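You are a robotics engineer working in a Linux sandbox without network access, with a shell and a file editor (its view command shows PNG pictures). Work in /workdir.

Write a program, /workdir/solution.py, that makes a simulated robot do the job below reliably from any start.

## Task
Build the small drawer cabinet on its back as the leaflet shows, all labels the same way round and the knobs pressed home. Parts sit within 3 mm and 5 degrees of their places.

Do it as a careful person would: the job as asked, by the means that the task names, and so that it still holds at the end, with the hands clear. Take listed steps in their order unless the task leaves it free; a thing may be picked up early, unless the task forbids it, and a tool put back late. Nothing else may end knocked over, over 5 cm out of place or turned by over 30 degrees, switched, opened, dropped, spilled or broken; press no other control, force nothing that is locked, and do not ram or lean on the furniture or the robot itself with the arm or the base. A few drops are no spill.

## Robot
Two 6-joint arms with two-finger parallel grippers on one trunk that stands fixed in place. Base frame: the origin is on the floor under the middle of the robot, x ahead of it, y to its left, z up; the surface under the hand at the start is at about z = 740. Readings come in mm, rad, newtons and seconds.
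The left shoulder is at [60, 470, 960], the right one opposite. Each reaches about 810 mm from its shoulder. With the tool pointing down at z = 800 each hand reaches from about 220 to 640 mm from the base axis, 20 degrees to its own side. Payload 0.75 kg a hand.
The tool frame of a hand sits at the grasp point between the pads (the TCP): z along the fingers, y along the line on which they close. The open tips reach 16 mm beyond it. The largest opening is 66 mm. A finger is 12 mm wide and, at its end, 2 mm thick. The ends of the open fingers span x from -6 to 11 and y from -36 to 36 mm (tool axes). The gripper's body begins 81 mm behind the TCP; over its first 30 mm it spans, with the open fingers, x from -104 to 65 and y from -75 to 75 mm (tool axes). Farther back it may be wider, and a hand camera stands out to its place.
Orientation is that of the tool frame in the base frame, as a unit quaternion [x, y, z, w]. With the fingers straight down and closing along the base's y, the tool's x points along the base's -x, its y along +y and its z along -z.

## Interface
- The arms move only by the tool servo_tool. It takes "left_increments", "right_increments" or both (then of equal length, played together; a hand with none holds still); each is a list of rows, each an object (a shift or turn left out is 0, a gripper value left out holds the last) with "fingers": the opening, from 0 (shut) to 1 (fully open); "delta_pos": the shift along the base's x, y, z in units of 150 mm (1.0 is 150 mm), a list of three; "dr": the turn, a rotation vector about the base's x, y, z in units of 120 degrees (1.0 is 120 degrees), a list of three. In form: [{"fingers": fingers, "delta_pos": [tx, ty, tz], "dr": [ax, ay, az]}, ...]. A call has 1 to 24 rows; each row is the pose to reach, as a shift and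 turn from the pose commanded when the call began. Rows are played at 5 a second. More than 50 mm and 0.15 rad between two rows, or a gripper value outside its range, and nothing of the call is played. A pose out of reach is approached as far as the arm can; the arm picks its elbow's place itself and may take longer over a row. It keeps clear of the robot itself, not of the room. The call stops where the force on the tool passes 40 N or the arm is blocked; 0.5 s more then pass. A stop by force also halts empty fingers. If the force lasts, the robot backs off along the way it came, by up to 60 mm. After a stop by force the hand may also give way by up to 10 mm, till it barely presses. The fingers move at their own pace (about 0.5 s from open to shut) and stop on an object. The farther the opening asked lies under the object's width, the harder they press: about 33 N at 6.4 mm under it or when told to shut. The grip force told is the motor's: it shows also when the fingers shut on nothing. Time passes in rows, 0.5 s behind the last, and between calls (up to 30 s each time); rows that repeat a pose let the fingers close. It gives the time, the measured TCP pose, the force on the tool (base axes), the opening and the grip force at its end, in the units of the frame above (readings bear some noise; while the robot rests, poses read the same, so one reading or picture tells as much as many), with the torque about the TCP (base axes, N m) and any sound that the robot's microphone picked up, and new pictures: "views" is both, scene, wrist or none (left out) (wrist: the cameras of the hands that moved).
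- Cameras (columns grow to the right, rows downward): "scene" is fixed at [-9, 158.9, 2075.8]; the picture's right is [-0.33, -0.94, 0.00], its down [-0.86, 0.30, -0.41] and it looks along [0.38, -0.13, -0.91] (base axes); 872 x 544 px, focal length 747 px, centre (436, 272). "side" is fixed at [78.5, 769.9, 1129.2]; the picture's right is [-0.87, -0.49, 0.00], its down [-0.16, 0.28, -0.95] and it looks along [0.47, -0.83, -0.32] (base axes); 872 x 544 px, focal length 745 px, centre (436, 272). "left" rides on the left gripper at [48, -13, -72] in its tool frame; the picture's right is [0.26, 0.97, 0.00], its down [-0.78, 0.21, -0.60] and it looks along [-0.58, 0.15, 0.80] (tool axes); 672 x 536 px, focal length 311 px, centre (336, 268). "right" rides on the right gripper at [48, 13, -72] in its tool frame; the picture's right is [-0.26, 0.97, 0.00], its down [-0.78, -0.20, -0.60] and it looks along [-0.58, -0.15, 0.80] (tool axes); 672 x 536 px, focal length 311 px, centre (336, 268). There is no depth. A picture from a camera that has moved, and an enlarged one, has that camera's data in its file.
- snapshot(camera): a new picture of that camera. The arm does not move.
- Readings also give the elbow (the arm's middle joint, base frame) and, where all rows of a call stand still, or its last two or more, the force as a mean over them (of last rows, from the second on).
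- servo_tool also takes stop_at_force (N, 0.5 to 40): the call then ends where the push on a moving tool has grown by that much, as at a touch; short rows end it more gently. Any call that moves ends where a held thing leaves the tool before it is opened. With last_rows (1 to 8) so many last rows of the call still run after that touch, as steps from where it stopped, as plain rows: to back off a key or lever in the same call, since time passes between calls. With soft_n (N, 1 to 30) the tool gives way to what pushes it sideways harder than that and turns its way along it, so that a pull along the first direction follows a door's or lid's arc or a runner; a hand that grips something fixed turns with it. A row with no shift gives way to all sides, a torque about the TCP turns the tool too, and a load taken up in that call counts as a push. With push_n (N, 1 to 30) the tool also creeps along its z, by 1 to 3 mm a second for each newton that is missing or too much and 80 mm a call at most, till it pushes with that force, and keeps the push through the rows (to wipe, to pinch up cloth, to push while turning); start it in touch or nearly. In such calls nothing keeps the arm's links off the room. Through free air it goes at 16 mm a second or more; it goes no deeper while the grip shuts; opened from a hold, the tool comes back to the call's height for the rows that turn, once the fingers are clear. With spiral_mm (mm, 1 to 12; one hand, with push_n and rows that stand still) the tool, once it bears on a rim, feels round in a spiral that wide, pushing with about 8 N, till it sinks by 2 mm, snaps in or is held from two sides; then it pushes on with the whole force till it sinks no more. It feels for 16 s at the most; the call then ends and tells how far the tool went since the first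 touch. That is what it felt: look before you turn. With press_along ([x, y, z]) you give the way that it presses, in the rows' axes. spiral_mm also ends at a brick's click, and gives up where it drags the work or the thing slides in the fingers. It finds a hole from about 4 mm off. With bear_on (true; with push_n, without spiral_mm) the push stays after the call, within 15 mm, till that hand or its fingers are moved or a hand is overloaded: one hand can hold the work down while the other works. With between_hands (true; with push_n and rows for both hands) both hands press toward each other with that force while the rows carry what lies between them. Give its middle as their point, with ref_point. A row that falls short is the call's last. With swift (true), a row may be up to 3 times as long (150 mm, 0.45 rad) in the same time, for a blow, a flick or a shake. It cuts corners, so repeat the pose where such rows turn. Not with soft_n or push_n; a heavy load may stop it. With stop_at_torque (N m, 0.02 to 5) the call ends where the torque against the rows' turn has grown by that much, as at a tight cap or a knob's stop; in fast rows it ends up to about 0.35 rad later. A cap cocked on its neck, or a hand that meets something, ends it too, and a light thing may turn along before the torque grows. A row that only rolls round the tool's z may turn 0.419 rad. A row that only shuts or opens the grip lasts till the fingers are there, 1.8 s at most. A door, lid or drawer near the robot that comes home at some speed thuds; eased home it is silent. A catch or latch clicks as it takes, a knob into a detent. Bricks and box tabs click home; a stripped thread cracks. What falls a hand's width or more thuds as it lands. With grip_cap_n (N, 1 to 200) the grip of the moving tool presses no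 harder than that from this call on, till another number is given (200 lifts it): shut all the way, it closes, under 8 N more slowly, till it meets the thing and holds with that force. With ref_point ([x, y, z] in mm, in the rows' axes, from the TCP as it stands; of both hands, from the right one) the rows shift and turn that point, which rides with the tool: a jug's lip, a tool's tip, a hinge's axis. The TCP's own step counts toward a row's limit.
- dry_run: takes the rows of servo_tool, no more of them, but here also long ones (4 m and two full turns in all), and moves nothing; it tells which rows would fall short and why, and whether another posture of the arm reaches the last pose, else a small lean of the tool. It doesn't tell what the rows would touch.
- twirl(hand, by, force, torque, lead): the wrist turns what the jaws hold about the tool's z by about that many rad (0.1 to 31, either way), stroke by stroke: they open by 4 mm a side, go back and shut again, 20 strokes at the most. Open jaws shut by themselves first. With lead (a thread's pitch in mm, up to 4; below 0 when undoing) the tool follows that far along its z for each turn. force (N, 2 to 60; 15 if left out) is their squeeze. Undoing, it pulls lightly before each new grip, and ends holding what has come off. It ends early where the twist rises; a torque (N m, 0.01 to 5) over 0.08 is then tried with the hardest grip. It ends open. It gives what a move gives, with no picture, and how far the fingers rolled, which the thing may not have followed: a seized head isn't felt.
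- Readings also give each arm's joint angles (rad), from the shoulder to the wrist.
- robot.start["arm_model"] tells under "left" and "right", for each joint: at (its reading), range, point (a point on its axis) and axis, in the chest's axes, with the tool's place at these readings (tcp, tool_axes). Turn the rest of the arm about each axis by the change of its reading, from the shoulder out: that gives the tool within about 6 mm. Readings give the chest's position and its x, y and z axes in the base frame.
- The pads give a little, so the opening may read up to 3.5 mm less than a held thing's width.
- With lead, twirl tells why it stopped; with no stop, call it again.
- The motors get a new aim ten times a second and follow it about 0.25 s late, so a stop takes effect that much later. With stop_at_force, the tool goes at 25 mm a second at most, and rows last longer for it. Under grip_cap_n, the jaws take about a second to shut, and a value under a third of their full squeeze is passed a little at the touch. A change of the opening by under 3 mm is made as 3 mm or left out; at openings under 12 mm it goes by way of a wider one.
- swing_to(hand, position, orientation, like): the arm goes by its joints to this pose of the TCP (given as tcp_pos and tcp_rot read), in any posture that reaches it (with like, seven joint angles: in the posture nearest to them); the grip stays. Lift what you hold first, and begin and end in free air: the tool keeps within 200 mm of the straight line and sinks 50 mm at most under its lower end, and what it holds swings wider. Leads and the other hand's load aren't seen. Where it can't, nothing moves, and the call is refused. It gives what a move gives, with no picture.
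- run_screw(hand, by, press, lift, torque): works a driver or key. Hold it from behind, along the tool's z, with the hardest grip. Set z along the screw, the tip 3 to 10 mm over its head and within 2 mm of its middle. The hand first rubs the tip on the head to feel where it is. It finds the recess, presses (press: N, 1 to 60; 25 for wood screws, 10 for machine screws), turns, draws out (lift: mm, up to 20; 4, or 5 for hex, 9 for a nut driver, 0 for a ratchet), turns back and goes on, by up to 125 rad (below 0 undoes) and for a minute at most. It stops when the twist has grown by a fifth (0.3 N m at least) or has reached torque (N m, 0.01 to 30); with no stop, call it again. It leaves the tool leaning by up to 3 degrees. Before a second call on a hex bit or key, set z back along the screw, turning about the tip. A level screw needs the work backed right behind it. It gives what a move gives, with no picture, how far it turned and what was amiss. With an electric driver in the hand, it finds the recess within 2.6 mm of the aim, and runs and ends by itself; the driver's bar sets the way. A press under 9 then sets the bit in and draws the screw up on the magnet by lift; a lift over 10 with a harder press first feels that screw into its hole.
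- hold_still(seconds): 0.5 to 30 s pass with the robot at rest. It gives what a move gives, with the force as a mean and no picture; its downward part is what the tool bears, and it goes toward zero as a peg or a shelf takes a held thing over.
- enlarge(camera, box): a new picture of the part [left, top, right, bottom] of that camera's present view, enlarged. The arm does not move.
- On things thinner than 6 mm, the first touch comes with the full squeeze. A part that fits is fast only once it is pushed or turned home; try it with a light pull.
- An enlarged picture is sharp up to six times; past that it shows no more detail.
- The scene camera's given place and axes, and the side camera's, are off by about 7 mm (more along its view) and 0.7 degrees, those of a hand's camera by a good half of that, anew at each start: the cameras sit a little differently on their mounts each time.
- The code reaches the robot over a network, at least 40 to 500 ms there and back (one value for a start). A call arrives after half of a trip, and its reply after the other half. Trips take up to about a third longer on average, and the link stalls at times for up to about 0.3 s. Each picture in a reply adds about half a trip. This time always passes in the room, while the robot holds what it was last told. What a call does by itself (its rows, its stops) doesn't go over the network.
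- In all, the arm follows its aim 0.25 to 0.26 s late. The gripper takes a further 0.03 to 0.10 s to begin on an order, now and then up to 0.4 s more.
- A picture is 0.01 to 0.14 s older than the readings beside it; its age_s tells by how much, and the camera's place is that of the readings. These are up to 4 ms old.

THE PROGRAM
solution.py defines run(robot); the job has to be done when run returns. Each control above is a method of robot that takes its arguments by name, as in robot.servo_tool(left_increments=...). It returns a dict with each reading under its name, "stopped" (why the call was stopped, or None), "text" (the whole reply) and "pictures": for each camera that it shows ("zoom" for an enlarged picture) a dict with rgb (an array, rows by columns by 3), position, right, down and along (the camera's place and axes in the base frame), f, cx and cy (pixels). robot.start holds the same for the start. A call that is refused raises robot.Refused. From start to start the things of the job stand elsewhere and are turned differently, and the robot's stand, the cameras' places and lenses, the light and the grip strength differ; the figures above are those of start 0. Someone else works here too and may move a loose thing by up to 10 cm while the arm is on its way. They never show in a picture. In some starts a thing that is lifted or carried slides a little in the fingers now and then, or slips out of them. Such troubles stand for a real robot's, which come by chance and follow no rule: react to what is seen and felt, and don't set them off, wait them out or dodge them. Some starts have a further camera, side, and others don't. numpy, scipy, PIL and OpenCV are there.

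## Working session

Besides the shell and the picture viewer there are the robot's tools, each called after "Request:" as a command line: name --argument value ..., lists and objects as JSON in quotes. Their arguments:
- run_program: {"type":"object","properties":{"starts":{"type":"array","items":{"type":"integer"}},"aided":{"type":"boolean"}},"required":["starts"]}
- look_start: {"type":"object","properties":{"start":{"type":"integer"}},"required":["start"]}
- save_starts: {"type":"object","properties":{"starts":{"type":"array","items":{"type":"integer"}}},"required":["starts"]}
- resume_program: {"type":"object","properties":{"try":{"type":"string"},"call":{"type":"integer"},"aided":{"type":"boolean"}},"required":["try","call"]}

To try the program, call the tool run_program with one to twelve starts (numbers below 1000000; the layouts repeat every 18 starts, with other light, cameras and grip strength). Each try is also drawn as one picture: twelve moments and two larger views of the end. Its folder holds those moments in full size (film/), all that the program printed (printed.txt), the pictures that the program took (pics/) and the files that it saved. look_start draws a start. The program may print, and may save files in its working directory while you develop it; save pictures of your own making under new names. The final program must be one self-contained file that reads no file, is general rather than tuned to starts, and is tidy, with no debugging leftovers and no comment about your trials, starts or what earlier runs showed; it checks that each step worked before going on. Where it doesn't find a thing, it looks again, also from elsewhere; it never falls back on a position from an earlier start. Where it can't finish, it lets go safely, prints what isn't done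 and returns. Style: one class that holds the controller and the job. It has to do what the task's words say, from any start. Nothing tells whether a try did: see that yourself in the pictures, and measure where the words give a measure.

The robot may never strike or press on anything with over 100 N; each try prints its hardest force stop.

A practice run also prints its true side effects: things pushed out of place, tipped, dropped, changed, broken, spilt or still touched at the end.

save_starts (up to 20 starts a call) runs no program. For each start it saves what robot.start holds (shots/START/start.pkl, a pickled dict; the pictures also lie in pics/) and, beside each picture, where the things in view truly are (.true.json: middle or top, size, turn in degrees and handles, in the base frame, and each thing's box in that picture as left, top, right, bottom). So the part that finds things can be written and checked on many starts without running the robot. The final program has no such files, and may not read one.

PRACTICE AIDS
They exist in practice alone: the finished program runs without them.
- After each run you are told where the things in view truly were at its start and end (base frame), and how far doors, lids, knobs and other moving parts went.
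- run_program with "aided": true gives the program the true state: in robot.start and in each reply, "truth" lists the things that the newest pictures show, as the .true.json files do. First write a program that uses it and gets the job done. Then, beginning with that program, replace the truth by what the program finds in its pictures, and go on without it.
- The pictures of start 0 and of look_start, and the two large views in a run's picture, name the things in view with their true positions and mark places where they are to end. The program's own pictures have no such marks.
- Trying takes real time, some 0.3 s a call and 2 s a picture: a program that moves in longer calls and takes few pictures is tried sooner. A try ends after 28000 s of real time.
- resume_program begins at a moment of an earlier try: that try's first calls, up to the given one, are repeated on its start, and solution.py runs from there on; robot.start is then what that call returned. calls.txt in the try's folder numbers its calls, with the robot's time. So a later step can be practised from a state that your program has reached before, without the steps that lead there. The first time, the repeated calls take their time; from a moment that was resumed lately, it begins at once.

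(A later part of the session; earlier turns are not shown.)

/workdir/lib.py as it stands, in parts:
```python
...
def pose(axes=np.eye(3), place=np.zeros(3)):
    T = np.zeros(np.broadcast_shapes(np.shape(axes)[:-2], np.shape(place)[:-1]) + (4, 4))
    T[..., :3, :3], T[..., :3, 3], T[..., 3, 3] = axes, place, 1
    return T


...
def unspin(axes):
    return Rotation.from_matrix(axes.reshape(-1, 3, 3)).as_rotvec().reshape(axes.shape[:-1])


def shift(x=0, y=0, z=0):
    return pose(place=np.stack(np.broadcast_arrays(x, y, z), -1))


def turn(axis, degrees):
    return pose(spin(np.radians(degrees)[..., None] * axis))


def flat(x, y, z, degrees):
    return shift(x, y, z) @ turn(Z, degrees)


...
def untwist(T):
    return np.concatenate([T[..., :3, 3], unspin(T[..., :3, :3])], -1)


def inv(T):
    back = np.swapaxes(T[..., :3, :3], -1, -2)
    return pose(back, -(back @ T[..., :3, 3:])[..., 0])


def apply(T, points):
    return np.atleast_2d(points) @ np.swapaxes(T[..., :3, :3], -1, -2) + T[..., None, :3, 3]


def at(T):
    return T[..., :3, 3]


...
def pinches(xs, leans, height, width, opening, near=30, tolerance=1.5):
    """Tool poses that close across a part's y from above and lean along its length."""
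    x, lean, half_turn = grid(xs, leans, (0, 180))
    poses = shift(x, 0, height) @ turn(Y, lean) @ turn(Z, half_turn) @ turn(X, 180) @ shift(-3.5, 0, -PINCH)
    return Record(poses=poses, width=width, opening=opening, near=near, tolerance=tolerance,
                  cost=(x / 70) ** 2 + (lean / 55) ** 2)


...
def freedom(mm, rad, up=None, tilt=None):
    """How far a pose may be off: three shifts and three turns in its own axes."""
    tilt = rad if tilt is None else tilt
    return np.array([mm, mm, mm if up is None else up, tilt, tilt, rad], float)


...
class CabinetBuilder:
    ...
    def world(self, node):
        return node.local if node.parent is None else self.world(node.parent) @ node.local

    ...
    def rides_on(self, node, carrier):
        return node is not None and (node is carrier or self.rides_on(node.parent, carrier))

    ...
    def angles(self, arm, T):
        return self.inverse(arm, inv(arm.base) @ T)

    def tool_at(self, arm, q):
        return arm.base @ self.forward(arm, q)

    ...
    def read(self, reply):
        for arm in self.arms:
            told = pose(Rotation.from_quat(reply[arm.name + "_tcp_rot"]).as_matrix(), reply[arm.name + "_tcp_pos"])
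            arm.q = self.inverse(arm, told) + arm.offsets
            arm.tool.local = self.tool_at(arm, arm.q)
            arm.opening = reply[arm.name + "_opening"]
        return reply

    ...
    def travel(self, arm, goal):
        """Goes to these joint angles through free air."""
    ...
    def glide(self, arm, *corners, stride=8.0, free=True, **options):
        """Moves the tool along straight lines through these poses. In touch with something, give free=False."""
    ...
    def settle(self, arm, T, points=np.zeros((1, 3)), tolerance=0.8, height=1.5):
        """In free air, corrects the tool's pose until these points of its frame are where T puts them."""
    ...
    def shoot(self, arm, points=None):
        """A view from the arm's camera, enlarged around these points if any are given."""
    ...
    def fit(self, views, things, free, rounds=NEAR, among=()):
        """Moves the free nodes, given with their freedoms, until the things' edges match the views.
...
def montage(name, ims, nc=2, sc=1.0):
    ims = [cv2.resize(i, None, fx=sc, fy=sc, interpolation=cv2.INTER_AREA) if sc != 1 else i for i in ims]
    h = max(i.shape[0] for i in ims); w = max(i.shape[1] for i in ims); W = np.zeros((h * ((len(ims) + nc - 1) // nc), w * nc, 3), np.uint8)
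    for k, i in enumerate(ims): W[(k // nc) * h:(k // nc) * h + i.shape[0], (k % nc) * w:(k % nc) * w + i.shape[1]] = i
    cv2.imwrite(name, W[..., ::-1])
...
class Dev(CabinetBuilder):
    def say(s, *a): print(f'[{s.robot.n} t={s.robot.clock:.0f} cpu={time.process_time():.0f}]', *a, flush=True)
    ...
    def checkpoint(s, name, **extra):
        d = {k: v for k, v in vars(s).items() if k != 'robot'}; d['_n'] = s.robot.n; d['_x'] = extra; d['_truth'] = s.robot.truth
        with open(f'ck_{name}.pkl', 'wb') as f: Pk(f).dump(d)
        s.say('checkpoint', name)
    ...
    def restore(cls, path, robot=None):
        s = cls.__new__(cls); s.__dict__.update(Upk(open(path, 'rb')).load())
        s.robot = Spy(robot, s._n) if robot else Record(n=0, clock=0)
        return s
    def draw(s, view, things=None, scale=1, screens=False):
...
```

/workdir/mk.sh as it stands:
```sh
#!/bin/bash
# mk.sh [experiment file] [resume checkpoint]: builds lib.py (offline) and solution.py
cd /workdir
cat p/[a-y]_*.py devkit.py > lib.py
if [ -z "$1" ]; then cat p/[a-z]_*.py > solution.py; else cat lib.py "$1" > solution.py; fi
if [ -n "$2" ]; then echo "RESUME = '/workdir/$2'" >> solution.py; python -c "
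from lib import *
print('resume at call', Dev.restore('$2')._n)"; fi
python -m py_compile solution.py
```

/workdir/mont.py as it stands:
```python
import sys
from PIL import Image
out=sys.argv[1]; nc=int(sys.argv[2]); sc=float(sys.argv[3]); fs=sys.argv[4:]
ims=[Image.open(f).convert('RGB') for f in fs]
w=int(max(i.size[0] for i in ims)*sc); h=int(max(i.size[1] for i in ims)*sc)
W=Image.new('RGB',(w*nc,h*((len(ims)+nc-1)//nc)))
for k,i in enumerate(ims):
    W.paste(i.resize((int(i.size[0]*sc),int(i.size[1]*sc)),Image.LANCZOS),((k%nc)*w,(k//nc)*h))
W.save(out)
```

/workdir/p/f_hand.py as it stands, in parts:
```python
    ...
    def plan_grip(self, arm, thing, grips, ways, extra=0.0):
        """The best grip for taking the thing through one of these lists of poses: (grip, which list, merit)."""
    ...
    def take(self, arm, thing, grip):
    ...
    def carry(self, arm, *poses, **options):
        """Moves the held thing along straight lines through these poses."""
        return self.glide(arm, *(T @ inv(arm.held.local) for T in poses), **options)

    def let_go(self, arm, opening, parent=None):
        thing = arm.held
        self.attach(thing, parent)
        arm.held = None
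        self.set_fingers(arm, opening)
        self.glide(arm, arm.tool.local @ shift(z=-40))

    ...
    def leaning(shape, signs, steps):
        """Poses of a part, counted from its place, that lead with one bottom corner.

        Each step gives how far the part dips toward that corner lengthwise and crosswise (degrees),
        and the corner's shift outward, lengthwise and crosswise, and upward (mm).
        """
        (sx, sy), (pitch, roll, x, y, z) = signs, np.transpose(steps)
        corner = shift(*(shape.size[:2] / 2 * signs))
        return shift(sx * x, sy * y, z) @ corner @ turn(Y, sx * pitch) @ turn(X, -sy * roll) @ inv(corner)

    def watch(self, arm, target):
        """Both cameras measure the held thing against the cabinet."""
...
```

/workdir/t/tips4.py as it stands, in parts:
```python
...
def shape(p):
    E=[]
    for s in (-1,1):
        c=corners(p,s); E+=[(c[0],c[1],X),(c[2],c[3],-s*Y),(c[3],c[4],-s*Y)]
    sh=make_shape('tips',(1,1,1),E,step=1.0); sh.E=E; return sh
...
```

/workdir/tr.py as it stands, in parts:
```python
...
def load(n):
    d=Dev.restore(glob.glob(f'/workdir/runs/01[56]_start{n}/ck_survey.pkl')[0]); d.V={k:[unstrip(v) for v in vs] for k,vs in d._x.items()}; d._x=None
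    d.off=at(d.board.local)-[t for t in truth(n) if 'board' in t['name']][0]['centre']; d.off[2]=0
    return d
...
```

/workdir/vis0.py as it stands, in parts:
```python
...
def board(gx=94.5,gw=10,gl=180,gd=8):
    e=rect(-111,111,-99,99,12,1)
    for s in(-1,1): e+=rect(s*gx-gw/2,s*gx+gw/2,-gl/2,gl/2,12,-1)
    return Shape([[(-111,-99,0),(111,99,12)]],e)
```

Request:
resume_program --try "runs/020_start3" --call 71

```text
start 3: the program ran to its end; ended at 277 s after 53 calls; force stops 0; side effects: none; picture: runs/021_start3/film.png
truly, at the start (base frame, mm): grooved back board middle [396.0, 12.0, 746.0], turned -86.0 degrees; housed side panel middle [429.0, 348.0, 796.0], turned 3.0 degrees; housed side panel middle [437.0, 205.0, 796.0], turned 3.0 degrees; slotted panel middle [435.0, 241.0, 792.0], turned 3.0 degrees; short upright middle [431.0, 312.0, 792.0], turned 3.0 degrees; plain panel middle [427.0, 384.0, 792.0], turned 3.0 degrees; plain panel middle [433.0, 276.0, 792.0], turned 3.0 degrees; plain panel middle [439.0, 169.0, 792.0], turned 3.0 degrees; red drawer box middle [496.0, -295.0, 796.0], turned 0.0 degrees; yellow drawer box middle [356.0, -193.0, 796.0], turned -100.0 degrees; green drawer box middle [374.0, -295.0, 796.0], turned 0.0 degrees; blue drawer box middle [513.0, -227.0, 796.0], turned 179.0 degrees; wide drawer box middle [439.0, -411.0, 796.0], turned 137.0 degrees; wooden knob middle [282.0, -195.0, 758.0], turned 90.0 degrees; wooden knob middle [282.0, -245.0, 758.0], turned 90.0 degrees; wooden knob middle [282.0, -295.0, 758.0], turned 90.0 degrees
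truly, at the end (base frame, mm): grooved back board middle [347.0, 6.0, 746.0], turned -101.0 degrees; housed side panel middle [365.0, 100.0, 792.0], turned 169.0 degrees; housed side panel middle [330.0, -88.0, 792.0], turned -11.0 degrees; slotted panel middle [435.0, 241.0, 792.0], turned 3.0 degrees; short upright middle [431.0, 312.0, 792.0], turned 3.0 degrees; plain panel middle [427.0, 384.0, 792.0], turned 3.0 degrees; plain panel middle [433.0, 277.0, 792.0], turned 3.0 degrees; plain panel middle [439.0, 169.0, 792.0], turned 3.0 degrees; red drawer box middle [496.0, -295.0, 796.0], turned 0.0 degrees; yellow drawer box middle [356.0, -193.0, 796.0], turned -100.0 degrees; green drawer box middle [374.0, -295.0, 796.0], turned 0.0 degrees; blue drawer box middle [513.0, -227.0, 796.0], turned 179.0 degrees; wide drawer box middle [439.0, -411.0, 796.0], turned 137.0 degrees; wooden knob middle [282.0, -195.0, 758.0], turned 90.0 degrees; wooden knob middle [282.0, -245.0, 758.0], turned 90.0 degrees; wooden knob middle [282.0, -295.0, 758.0], turned 90.0 degrees
[71 t=189 cpu=0] [-17.39   0.    92.08] [ 0.34 -0.   -0.94] 1.6556118153139519 (-1, 1)
[81 t=208 cpu=1] in hand [-1.24  0.18  1.57  0.16  0.19  0.06] 0.8609271523178808 0.751219512195122
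[88 t=216 cpu=1] 1 [  4.67  -4.7   13.62 -14.23  -3.87  -0.61] [ 4.96 -4.64  6.45] [-0.2, 1.9, 3.8]
[89 t=218 cpu=1] 2 [ -1.04   2.55  10.86 -14.34  -3.88   0.1 ] [-0.81  1.5   3.82] [4.5, -10.4, -3.9]
[91 t=222 cpu=1] 3 [-1.34  2.09  4.78  0.14 -3.96 -0.25] [-1.11  2.49 -1.36] [-1.2, 4.9, 1.0]
[93 t=225 cpu=1] 4 [-1.74 -1.29  0.34 -0.26 -0.16 -0.12] [-1.73 -1.1   0.07] [-5.7, 15.3, 3.1]
[94 t=226 cpu=1] 5 [-1.37 -1.64  0.34 -0.26 -0.16 -0.13] [-1.36 -1.45  0.07] [-5.3, 15.3, 3.5]
[98 t=229 cpu=1] placed [ 0.08  0.8   3.08 -0.47 -0.12 -0.03] 0.6705202312138728
[98 t=229 cpu=1] [ 3.5 -0.  94. ] [ 0.  0. -1.] 2.3 (-1, 1)
[110 t=258 cpu=1] in hand [-0.11  0.06  0.59  0.13  0.15  0.02] 0.9123809523809524 0.8951310861423221
[114 t=264 cpu=1] 1 [  4.47  -2.82  13.17 -14.06  -3.9   -0.45] [ 4.75 -3.    5.99] [-0.5, 0.6, 2.4]
[115 t=266 cpu=1] 2 [ -0.52   2.16  10.7  -14.27  -4.05  -0.26] [-0.24  1.65  3.32] [-8.4, 10.7, 2.1]
[117 t=270 cpu=1] 3 [-2.76  3.11  9.37  0.05 -3.61 -0.44] [-2.54  3.8   3.77] [3.5, -4.5, 0.0]
[119 t=272 cpu=1] 4 [-2.63  2.1   0.18  0.28 -0.02 -0.43] [-2.59  2.77  0.18] [6.2, -7.6, -1.8]
[120 t=273 cpu=1] 5 [-2.49  2.09  0.4   0.48  0.24 -0.42] [-2.45  2.75  0.82] [7.1, -8.0, -1.6]
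[124 t=277 cpu=1] placed [ 0.51 -0.48  0.   -0.51  0.09 -0.03] 0.9856459330143541
[124 t=277 cpu=1] checkpoint sides
```

View /workdir/runs/021_start3/e2.png

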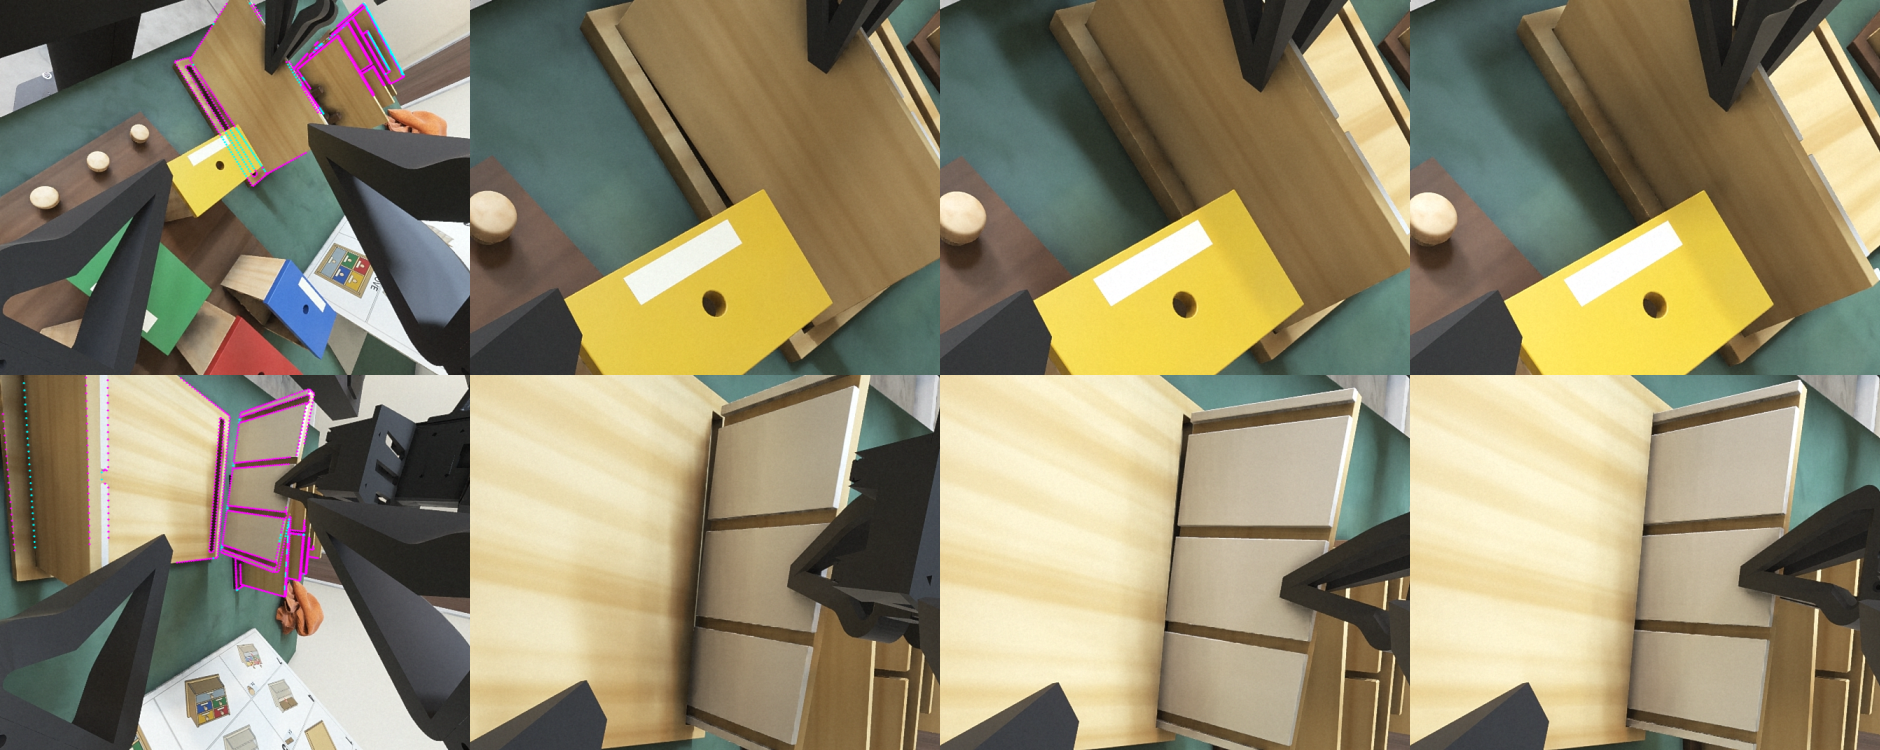

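```bash
cd /workdir
python - <<'EOF'
s=open('/workdir/p/f_hand.py').read()
s=s.replace('''        Each step gives how far the part dips toward that corner lengthwise and crosswise (degrees),
        and the corner's shift outward, lengthwise and crosswise, and upward (mm).
        """
        (sx, sy), (pitch, roll, x, y, z) = signs, np.transpose(steps)
        corner = shift(*(shape.size[:2] / 2 * signs))
        return shift(sx * x, sy * y, z) @ corner @ turn(Y, sx * pitch) @ turn(X, -sy * roll) @ inv(corner)''','''        Each step gives how far the part dips toward that corner lengthwise and crosswise and swings
        about it (degrees), and the corner's shift outward, lengthwise and crosswise, and upward (mm).
        """
        (sx, sy), (pitch, roll, swing, x, y, z) = signs, np.transpose(steps)
        corner = shift(*(shape.size[:2] / 2 * signs))
        return flat(0, 0, z, 0) @ shift(sx * x, sy * y) @ corner @ turn(Z, swing) @ turn(Y, sx * pitch) @ turn(X, -sy * roll) @ inv(corner)''')
open('/workdir/p/f_hand.py','w').write(s)
EOF
cat > x/e5.py <<'EOF'
STEPS=[(5,0,0,-7,0,94),(5,0,0,-7,0,81),(5,0,0,0.5,0,81),(5,0,0,0.5,2.2,81),(5,0,0,0.5,-2.2,81),(5,0,0,0.5,0,81),(5,0,0,4.3,0,81),(0,0,0,4.3,0,81),(0,0,0,0,0,80),
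       (0,0,.8,0,0,80),(0,0,-.8,0,0,80),(0,0,0,0,0,80),(0,0,0,0,0,60),(0,0,0,0,0,-3)]
SG=[(-1,1),(1,1)]
def rel(d,t,home): return untwist(inv(d.board.local@home)@d.world(t))*[1,1,1,57.3,57.3,57.3]
def experiment(d):
    L,R=d.left,d.right; ims=[]
    for p,y in ((0,-81),(3,-27),(6,81),(2,27)):
        t=d.panels[p]
        homes=[flat(0,y,12,a) for a in (0,180) for sg in SG]; ways=[d.leaning(t.shape,sg,STEPS) for a in (0,180) for sg in SG]
        xs=[x for x in range(-40,41,10) if p!=2 or abs(x)>15]
        grip,w,merit=d.plan_grip(L,t,pinches(xs,range(-35,36,5),88-14,6,22),d.board.local@np.array(homes)[:,None]@np.array(ways)[:,[0,7,-1]])
        d.say(at(grip.pose),grip.pose[:3,2],merit,w); way=ways[w]; home=homes[w]
        d.take(L,t,grip)
        d.glide(L,shift(z=60)@L.tool.local)
        d.travel(L,d.angles(L,shift(z=12)@d.board.local@home@way[0]@inv(t.local)))
        before=t.local; V=d.watch(L,d.board.local@home@shift(z=89))
        d.say('in hand',untwist(inv(before)@t.local)*[1,1,1,57,57,57],t.match,d.board.match)
        ims+=[d.draw(V[0])]
        P=d.board.local@home@way
        d.carry(L,P[0]); d.settle(L,P[0]@inv(t.local),apply(t.local,[(-93,0,0),(93,0,0)]))
        corner=np.r_[t.shape.size[:2]/2*SG[w%2],0]
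        for k in range(1,len(P)):
            r=d.carry(L,P[k],stride=2 if k<len(P)-1 else 5,free=False)
            if p==0 or k in (6,7,11,12,13): d.say(k,rel(d,t,home),apply(inv(d.board.local@home)@d.world(t),corner)[0]-corner,r['left_contact_force'])
            if k in (2,6,11): ims.append(d.shoot(R,apply(d.board.local@home,[(-95,0,88),(95,0,88),(0,0,100)])).rgb)
        d.let_go(L,24,d.board); t.local=home
        v=d.shoot(R); d.fit([v],[x for x in d.things if d.rides_on(x,d.board)],[(t,freedom(2,.02)),(v,freedom(3,.01))]); d.say('placed',rel(d,t,home),t.match); t.local=home
        montage('e2.png',ims,4,0.7)
    d.checkpoint('panels')
EOF
./mk.sh x/e5.py runs/021_start3/ck_sides.pkl
```

```text
resume at call 124
```

Request:
resume_program --try "runs/021_start3" --call 124

```text
start 3: the program ran to its end; ended at 504 s after 138 calls; force stops 0; side effects: none; picture: runs/022_start3/film.png
truly, at the start (base frame, mm): grooved back board middle [396.0, 12.0, 746.0], turned -86.0 degrees; housed side panel middle [429.0, 348.0, 796.0], turned 3.0 degrees; housed side panel middle [437.0, 205.0, 796.0], turned 3.0 degrees; slotted panel middle [435.0, 241.0, 792.0], turned 3.0 degrees; short upright middle [431.0, 312.0, 792.0], turned 3.0 degrees; plain panel middle [427.0, 384.0, 792.0], turned 3.0 degrees; plain panel middle [433.0, 276.0, 792.0], turned 3.0 degrees; plain panel middle [439.0, 169.0, 792.0], turned 3.0 degrees; red drawer box middle [496.0, -295.0, 796.0], turned 0.0 degrees; yellow drawer box middle [356.0, -193.0, 796.0], turned -100.0 degrees; green drawer box middle [374.0, -295.0, 796.0], turned 0.0 degrees; blue drawer box middle [513.0, -227.0, 796.0], turned 179.0 degrees; wide drawer box middle [439.0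, -411.0, 796.0], turned 137.0 degrees; wooden knob middle [282.0, -195.0, 758.0], turned 90.0 degrees; wooden knob middle [282.0, -245.0, 758.0], turned 90.0 degrees; wooden knob middle [282.0, -295.0, 758.0], turned 90.0 degrees
truly, at the end (base frame, mm): grooved back board middle [349.0, 2.0, 746.0], turned -101.0 degrees; housed side panel middle [369.0, 99.0, 792.0], turned 169.0 degrees; housed side panel middle [330.0, -96.0, 792.0], turned -11.0 degrees; slotted panel middle [379.0, -6.0, 803.0], turned -103.0 degrees; short upright middle [431.0, 312.0, 792.0], turned 3.0 degrees; plain panel middle [431.0, -16.0, 803.0], turned 77.0 degrees; plain panel middle [323.0, 6.0, 796.0], turned 79.0 degrees; plain panel middle [270.0, 18.0, 796.0], turned -101.0 degrees; red drawer box middle [496.0, -295.0, 796.0], turned 0.0 degrees; yellow drawer box middle [356.0, -193.0, 796.0], turned -100.0 degrees; green drawer box middle [374.0, -295.0, 796.0], turned 0.0 degrees; blue drawer box middle [513.0, -227.0, 796.0], turned 179.0 degrees; wide drawer box middle [439.0, -411.0, 796.0], turned 137.0 degrees; wooden knob middle [282.0, -195.0, 758.0], turned 90.0 degrees; wooden knob middle [282.0, -245.0, 758.0], turned 90.0 degrees; wooden knob middle [282.0, -295.0, 758.0], turned 90.0 degrees
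.71 60.94  0.26 -0.2   0.14] [ 0.64  1.48 60.62] [0.1, -1.5, 2.7]
[157 t=328 cpu=1] 13 [ 3.84  1.45  1.85  0.38 -0.47 -0.12] [3.85 1.64 1.1 ] [0.5, -2.2, 7.4]
[160 t=332 cpu=1] placed [-0.49 -0.43 -0.13 -0.12 -0.11  0.16] 0.9838709677419355
[160 t=332 cpu=1] [ 3.5 -0.  86. ] [ 0.  0. -1.] 2.0961772799411618 3
[170 t=354 cpu=1] in hand [ 0.78  0.3   0.66  0.2  -0.65  0.03] 0.9403508771929825 0.8477157360406091
[182 t=369 cpu=1] 6 [ 3.26  0.51 88.   -0.1   5.24 -0.09] [ 2.87  0.35 79.47] [6.7, -10.5, -0.5]
[184 t=371 cpu=1] 7 [ 4.21  0.3  78.5   0.12  0.02  0.02] [ 4.21  0.34 78.47] [-6.1, 10.0, -1.8]
[188 t=376 cpu=1] 11 [-0.96 -0.12 78.35 -0.21  0.14 -0.23] [-0.95 -0.49 78.11] [-2.0, 3.0, -0.1]
[190 t=379 cpu=1] 12 [-0.75 -0.21 57.78 -0.07  0.15 -0.22] [-0.74 -0.57 57.53] [0.4, -2.3, 2.4]
[191 t=382 cpu=1] 13 [-0.17 -0.31  0.16 -0.14  0.27  0.02] [-0.18 -0.28 -0.28] [-2.1, 3.9, 9.7]
[194 t=387 cpu=1] placed [1.54 0.23 0.29 0.9  1.06 0.27] 0.9857142857142858
[194 t=387 cpu=1] [17.39 -0.   84.08] [-0.34  0.   -0.94] 2.0767332864426447 3
[206 t=412 cpu=2] in hand [ 0.9   0.23  0.34  0.04 -0.05  0.23] 0.9669117647058824 0.5416666666666666
[216 t=425 cpu=2] 6 [ 3.85 -1.54 90.12 -0.34  5.2  -0.14] [ 3.47 -1.8  81.62] [10.0, -10.4, -0.9]
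[218 t=427 cpu=2] 7 [ 4.94 -0.18 80.89 -0.08  0.11 -0.01] [ 4.94 -0.19 80.71] [-9.3, 9.3, -1.8]
[222 t=432 cpu=2] 11 [ 0.74 -1.66 78.97 -0.44 -0.11 -0.36] [ 0.76 -2.25 79.13] [6.3, -4.6, 1.9]
[224 t=435 cpu=2] 12 [ 2.06 -2.23 61.97 -0.36  0.23 -0.37] [ 2.07 -2.85 61.58] [2.0, -0.4, 3.4]
[225 t=438 cpu=2] 13 [ 2.78 -6.59  8.04 -1.02  0.76 -0.36] [ 2.79 -7.19  6.74] [1.2, 2.1, 11.5]
[228 t=442 cpu=2] placed [ 0.31  0.28  0.7   0.    0.89 -1.06] 0.8914285714285715
[228 t=442 cpu=2] [-25.53   0.    85.21] [ 0.17 -0.   -0.98] 2.185309495699106 0
[241 t=474 cpu=2] in hand [-1.66  0.07 -0.25 -0.11  0.4   0.16] 0.9350282485875706 0.3959731543624161
[250 t=486 cpu=2] 6 [-2.98  0.62 91.06 -0.23 -5.06 -0.07] [-2.62  0.72 82.8 ] [8.3, -11.2, -0.9]
[252 t=488 cpu=2] 7 [-5.1  -0.04 81.19 -0.42 -0.07  0.16] [-5.11 -0.31 81.06] [-7.4, 9.0, -2.2]
[256 t=493 cpu=2] 11 [-0.58  0.89 82.23  0.04 -0.01  0.19] [-0.59  0.57 82.22] [-6.3, 8.5, -0.7]
[258 t=496 cpu=3] 12 [-0.17  0.89 60.61 -0.02  0.08  0.12] [-0.18  0.7  60.73] [1.6, -1.9, 2.2]
[259 t=499 cpu=3] 13 [-1.37  6.08  7.76  0.54 -0.64 -0.26] [-1.35  6.51  6.75] [0.0, 2.9, 13.1]
[262 t=504 cpu=3] placed [-0.36 -1.64  1.01 -1.56 -0.72 -1.37] 0.8258426966292135
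[262 t=504 cpu=3] checkpoint panels
```

View /workdir/runs/022_start3/e2.png

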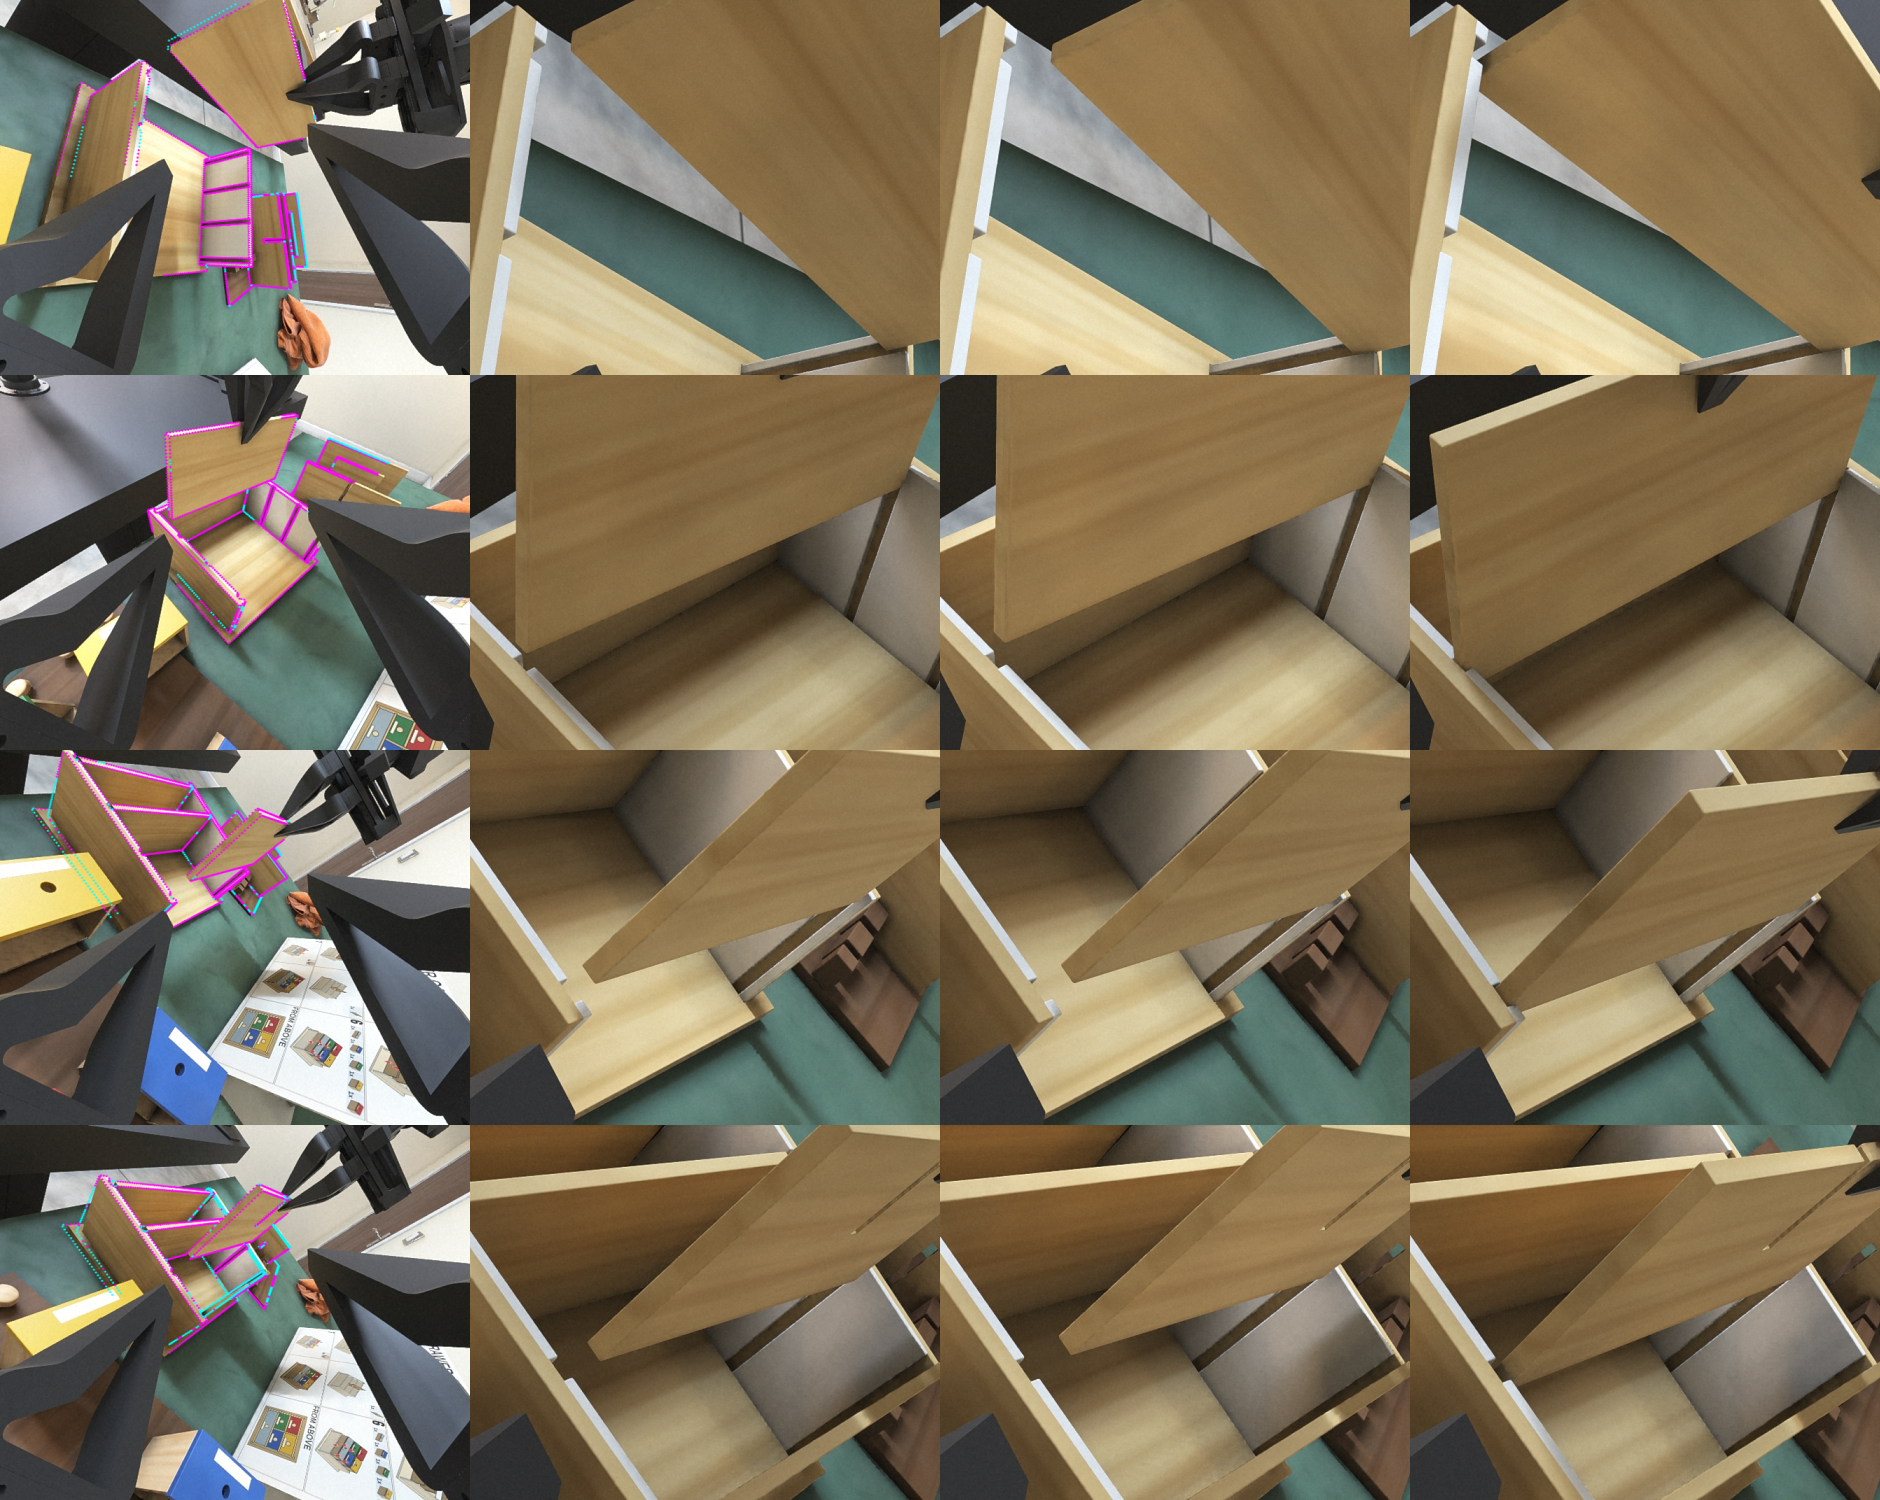

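```bash
cd /workdir && head -18 runs/022_start3/printed.txt; ls runs/022_start3/pics | grep png | tail -8
```

```text
[124 t=277 cpu=0] [-3.5  0.  86. ] [ 0. -0. -1.] 2.3 0
[140 t=304 cpu=1] in hand [ 2.96  0.18  1.65 -1.03  0.63 -0.22] 0.7796610169491526 0.9261083743842364
[142 t=308 cpu=1] 1 [ 7.1  -0.51 88.85 -0.12 -4.85  0.02] [ 7.44 -0.55 80.94] [0.3, -1.8, 2.4]
[143 t=310 cpu=1] 2 [ 0.15 -0.68 89.62 -0.08 -5.01 -0.04] [ 0.51 -0.62 81.45] [3.8, -8.7, -0.3]
[145 t=311 cpu=1] 3 [-0.24  1.73 89.15  0.12 -5.16 -0.12] [ 0.15  1.93 80.75] [-2.6, 6.2, -0.9]
[146 t=313 cpu=1] 4 [-1.65  0.88 89.38  0.09 -4.99  0.04] [-1.29  0.82 81.24] [5.1, -8.9, -2.6]
[147 t=314 cpu=1] 5 [-1.32  0.87 88.3   0.18 -5.06  0.14] [-0.96  0.65 80.06] [-0.6, 1.5, 1.2]
[148 t=315 cpu=1] 6 [-3.66  0.37 88.68  0.19 -5.06 -0.27] [-3.28  0.82 80.44] [5.0, -9.7, -1.5]
[150 t=317 cpu=1] 7 [-4.03 -0.13 80.76  0.01 -0.17 -0.26] [-4.02  0.29 80.48] [-2.8, 5.4, -2.1]
[151 t=319 cpu=1] 8 [-1.61  0.47 79.67  0.06 -0.08  0.06] [-1.62  0.37 79.55] [-4.0, 8.9, -1.5]
[152 t=320 cpu=1] 9 [-1.35  1.99 80.11  0.25  0.19  0.95] [-1.39  0.44 80.44] [-3.7, 7.2, -1.4]
[153 t=321 cpu=1] 10 [-0.11 -0.42 80.7   0.16 -0.15 -0.43] [-0.09  0.28 80.47] [4.1, -9.9, -1.6]
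[154 t=322 cpu=1] 11 [-1.42  0.08 79.72  0.02  0.24 -0.11] [-1.41  0.26 80.12] [-2.3, 6.1, -0.5]
[156 t=325 cpu=1] 12 [ 0.64  1.71 60.94  0.26 -0.2   0.14] [ 0.64  1.48 60.62] [0.1, -1.5, 2.7]
[157 t=328 cpu=1] 13 [ 3.84  1.45  1.85  0.38 -0.47 -0.12] [3.85 1.64 1.1 ] [0.5, -2.2, 7.4]
[160 t=332 cpu=1] placed [-0.49 -0.43 -0.13 -0.12 -0.11  0.16] 0.9838709677419355
[160 t=332 cpu=1] [ 3.5 -0.  86. ] [ 0.  0. -1.] 2.0961772799411618 3
[170 t=354 cpu=1] in hand [ 0.78  0.3   0.66  0.2  -0.65  0.03] 0.9403508771929825 0.8477157360406091
268_right.png
271_left.png
281_right.png
282_left.png
287_zoom.png
292_zoom.png
299_zoom.png
304_right.png
```

```bash
cd /workdir && cat > t/lag.py <<'EOF'
import sys; sys.path.insert(0,'/workdir')
from lib import *
d=Dev.restore(glob.glob(sys.argv[1]+'/ck_*.pkl')[0]); lo,hi=int(sys.argv[2]),int(sys.argv[3])
B=inv(d.board.local)
for e in pickle.load(open(sys.argv[1]+'/log.pkl','rb')):
    m=e.get('m')
    if m and lo<=e['n']<=hi:
        a=getattr(d,m['arm']); A=B@d.tool_at(a,m['aim']+a.offsets); Q=B@d.tool_at(a,m['read']+a.offsets)
        print(e['n'],m['arm'][0],'aim',at(A),'err',at(Q)-at(A),np.degrees(unspin(Q[:3,:3]@A[:3,:3].T)),B[:3,:3]@e['r'][m['arm']+'_contact_force'])
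EOF
OMP_NUM_THREADS=1 python t/lag.py runs/022_start3 171 225; python mont.py v/a.png 2 1 runs/022_start3/pics/268_right.png runs/022_start3/pics/304_right.png
```

```text
171 l aim [-10.9  -30.4  197.66] err [-0.36  1.56  3.6 ] [ 0.04 -0.08  0.03] [1.89 1.62 2.42]
172 l aim [-10.9  -30.4  197.66] err [-0.81  0.73 -1.72] [0.01 0.08 0.13] [4.21 4.76 1.25]
173 l aim [-10.9  -30.4  197.66] err [0.52 0.51 0.73] [ 0.06 -0.24  0.13] [ 7.6   8.22 -1.2 ]
174 l aim [-10.9  -30.4  197.66] err [-0.68 -0.99 -0.23] [-0.1   0.31  0.04] [ 1.53  0.11 -1.58]
175 l aim [-10.9  -30.4  197.66] err [ 0.35 -0.15  0.6 ] [0.01 0.08 0.04] [-5.85 -5.1  -2.87]
176 l aim [-10.77 -30.36 184.66] err [ 0.    1.1  -0.87] [-0.01 -0.17  0.02] [1.56 1.24 2.02]
177 l aim [-18.27 -30.48 184.59] err [ 0.43  0.46 -1.55] [-0.27  0.04  0.03] [ 9.59  8.43 -0.78]
179 l aim [-18.23 -32.68 184.58] err [-0.77  1.29 -1.27] [-0.19 -0.02  0.13] [9.36 9.   0.42]
180 l aim [-18.31 -28.28 184.59] err [-0.42 -2.32 -2.86] [-0.15 -0.19  0.05] [-7.59 -7.09 -2.39]
181 l aim [-18.27 -30.48 184.59] err [ 0.26 -0.28 -1.26] [ 0.   -0.16  0.05] [ 9.62  9.26 -0.58]
182 l aim [-22.07 -30.55 184.55] err [ 1.07 -0.64 -1.18] [ 0.11 -0.23 -0.09] [ 8.92  8.7  -0.39]
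184 l aim [-14.22 -30.4  177.12] err [ 0.08 -0.11 -2.5 ] [-0.12 -0.03  0.02] [-8.53 -8.01 -1.9 ]
185 l aim [ -9.92 -30.32 176.17] err [-0.77  0.02 -3.17] [-0.13 -0.02  0.02] [-8.99 -7.69 -2.61]
186 l aim [ -9.99 -29.07 176.17] err [-0.58 -0.8  -3.07] [-0.14 -0.02 -0.14] [-8.12 -8.53 -1.5 ]
187 l aim [ -9.86 -31.57 176.16] err [-0.23  0.68 -1.37] [ 0.04 -0.01  0.33] [11.06  8.74 -0.97]
188 l aim [ -9.92 -30.32 176.17] err [ 0.76 -0.17 -1.65] [ 0.22 -0.14 -0.23] [-2.53 -2.57 -0.13]
190 l aim [ -9.72 -30.26 156.17] err [ 0.54  0.14 -2.22] [ 0.07 -0.15 -0.22] [2.15 0.85 2.42]
191 l aim [ -9.12 -30.08  93.17] err [-0.25  0.09  3.14] [ 0.14 -0.26  0.02] [-3.49 -2.87  9.66]
192 l aim [ -9.12 -30.08  93.17] err [-0.21 -0.11  3.05] [ 0.14 -0.26  0.02] [1.91 1.11 0.62]
193 l aim [-10.36 -30.56 136.2 ] err [-1.13 -1.2  -1.68] [-0.12  0.04 -0.23] [ 0.03 -0.4  -4.9 ]
196 l aim [-403.59   34.21  137.37] err [-0.24  2.4   1.13] [0.62 0.01 0.26] [-0.65  1.5   2.6 ]
198 l aim [-400.64   26.43  113.86] err [-0.04  0.26 -0.96] [ 0.11 -0.04  0.11] [-1.32  2.28  2.49]
199 l aim [-397.57   16.6    85.68] err [-0.8   1.03  0.54] [-0.07  0.2   0.08] [0.23 2.19 2.61]
200 l aim [-397.57   16.6    85.68] err [-0.56  0.88  0.25] [-0.06  0.18 -0.04] [-1.35  3.7   6.4 ]
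201 l aim [-398.73   17.33  145.92] err [ 0.24 -0.8  -1.5 ] [-0.34 -0.21 -0.22] [ 0.35  0.07 -5.6 ]
203 l aim [-26.37  77.34 207.41] err [-1.02 -1.33 -2.14] [-0.17  0.67 -0.04] [-7.01 -9.83 -3.49]
204 r aim [187.1  137.36 213.5 ] err [ 0.97 -0.05  2.45] [ 0.46 -0.08  0.33] [ 0.2  -1.08  2.  ]
207 l aim [-18.93  78.67 195.46] err [-0.43 -0.71 -0.67] [-0.06 -0.    0.11] [-7.15 -9.25 -1.19]
208 l aim [-18.93  78.67 195.46] err [ 0.84  0.15 -0.43] [-0.2   0.03 -0.36] [-6.23 -8.75 -1.68]
209 l aim [-18.93  78.67 195.46] err [-0.01  0.18  0.33] [0.01 0.08 0.12] [ 9.84 13.59 -0.17]
210 l aim [-18.85  78.66 182.46] err [ 0.43 -0.22 -1.77] [ 0.06 -0.07  0.12] [2.   3.48 2.83]
211 l aim [-26.35  78.57 182.41] err [-0.44  0.01  1.01] [ 0.3  -0.2   0.03] [ 9.22 13.15 -0.18]
213 l aim [-26.32  76.37 182.42] err [-1.02  0.98  0.29] [ 0.26 -0.2   0.2 ] [ 8.12 13.03 -0.29]
214 l aim [-26.38  80.77 182.41] err [ 0.75 -0.74  0.14] [ 0.27 -0.05  0.01] [ -7.23 -10.8   -1.9 ]
215 l aim [-26.35  78.57 182.41] err [0.23 0.25 0.83] [ 0.26 -0.2   0.18] [ 8.79 13.27 -0.38]
216 l aim [-30.15  78.52 182.39] err [0.49 1.11 0.89] [ 0.35 -0.2  -0.12] [ 8.15 11.91 -0.79]
218 l aim [-22.52  78.61 176.05] err [-0.79  0.05 -0.14] [ 0.08 -0.11 -0.01] [ -7.19 -11.    -1.9 ]
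219 l aim [-18.22  78.66 175.08] err [-1.38  0.95 -0.  ] [ 0.1   0.07 -0.27] [ -9.31 -12.56  -2.32]
220 l aim [-18.28  79.73 175.07] err [-0.71  0.83  0.11] [ 0.43 -0.06 -0.93] [-2.97 -2.05  2.17]
221 l aim [-18.17  77.59 175.08] err [-0.99  1.91 -0.8 ] [0.3  0.08 0.32] [1.53 2.97 0.12]
222 l aim [-18.22  78.66 175.08] err [-0.59  1.11 -1.  ] [ 0.44  0.11 -0.36] [3.2  7.1  1.95]
224 l aim [-18.1   78.65 155.08] err [-2.42  1.79  1.89] [ 0.36 -0.22 -0.37] [-0.05  2.03  3.4 ]
225 l aim [-17.73  78.61  92.08] err [-4.02  5.17 10.77] [ 1.03 -0.75 -0.35] [-2.42  0.72 11.48]
```

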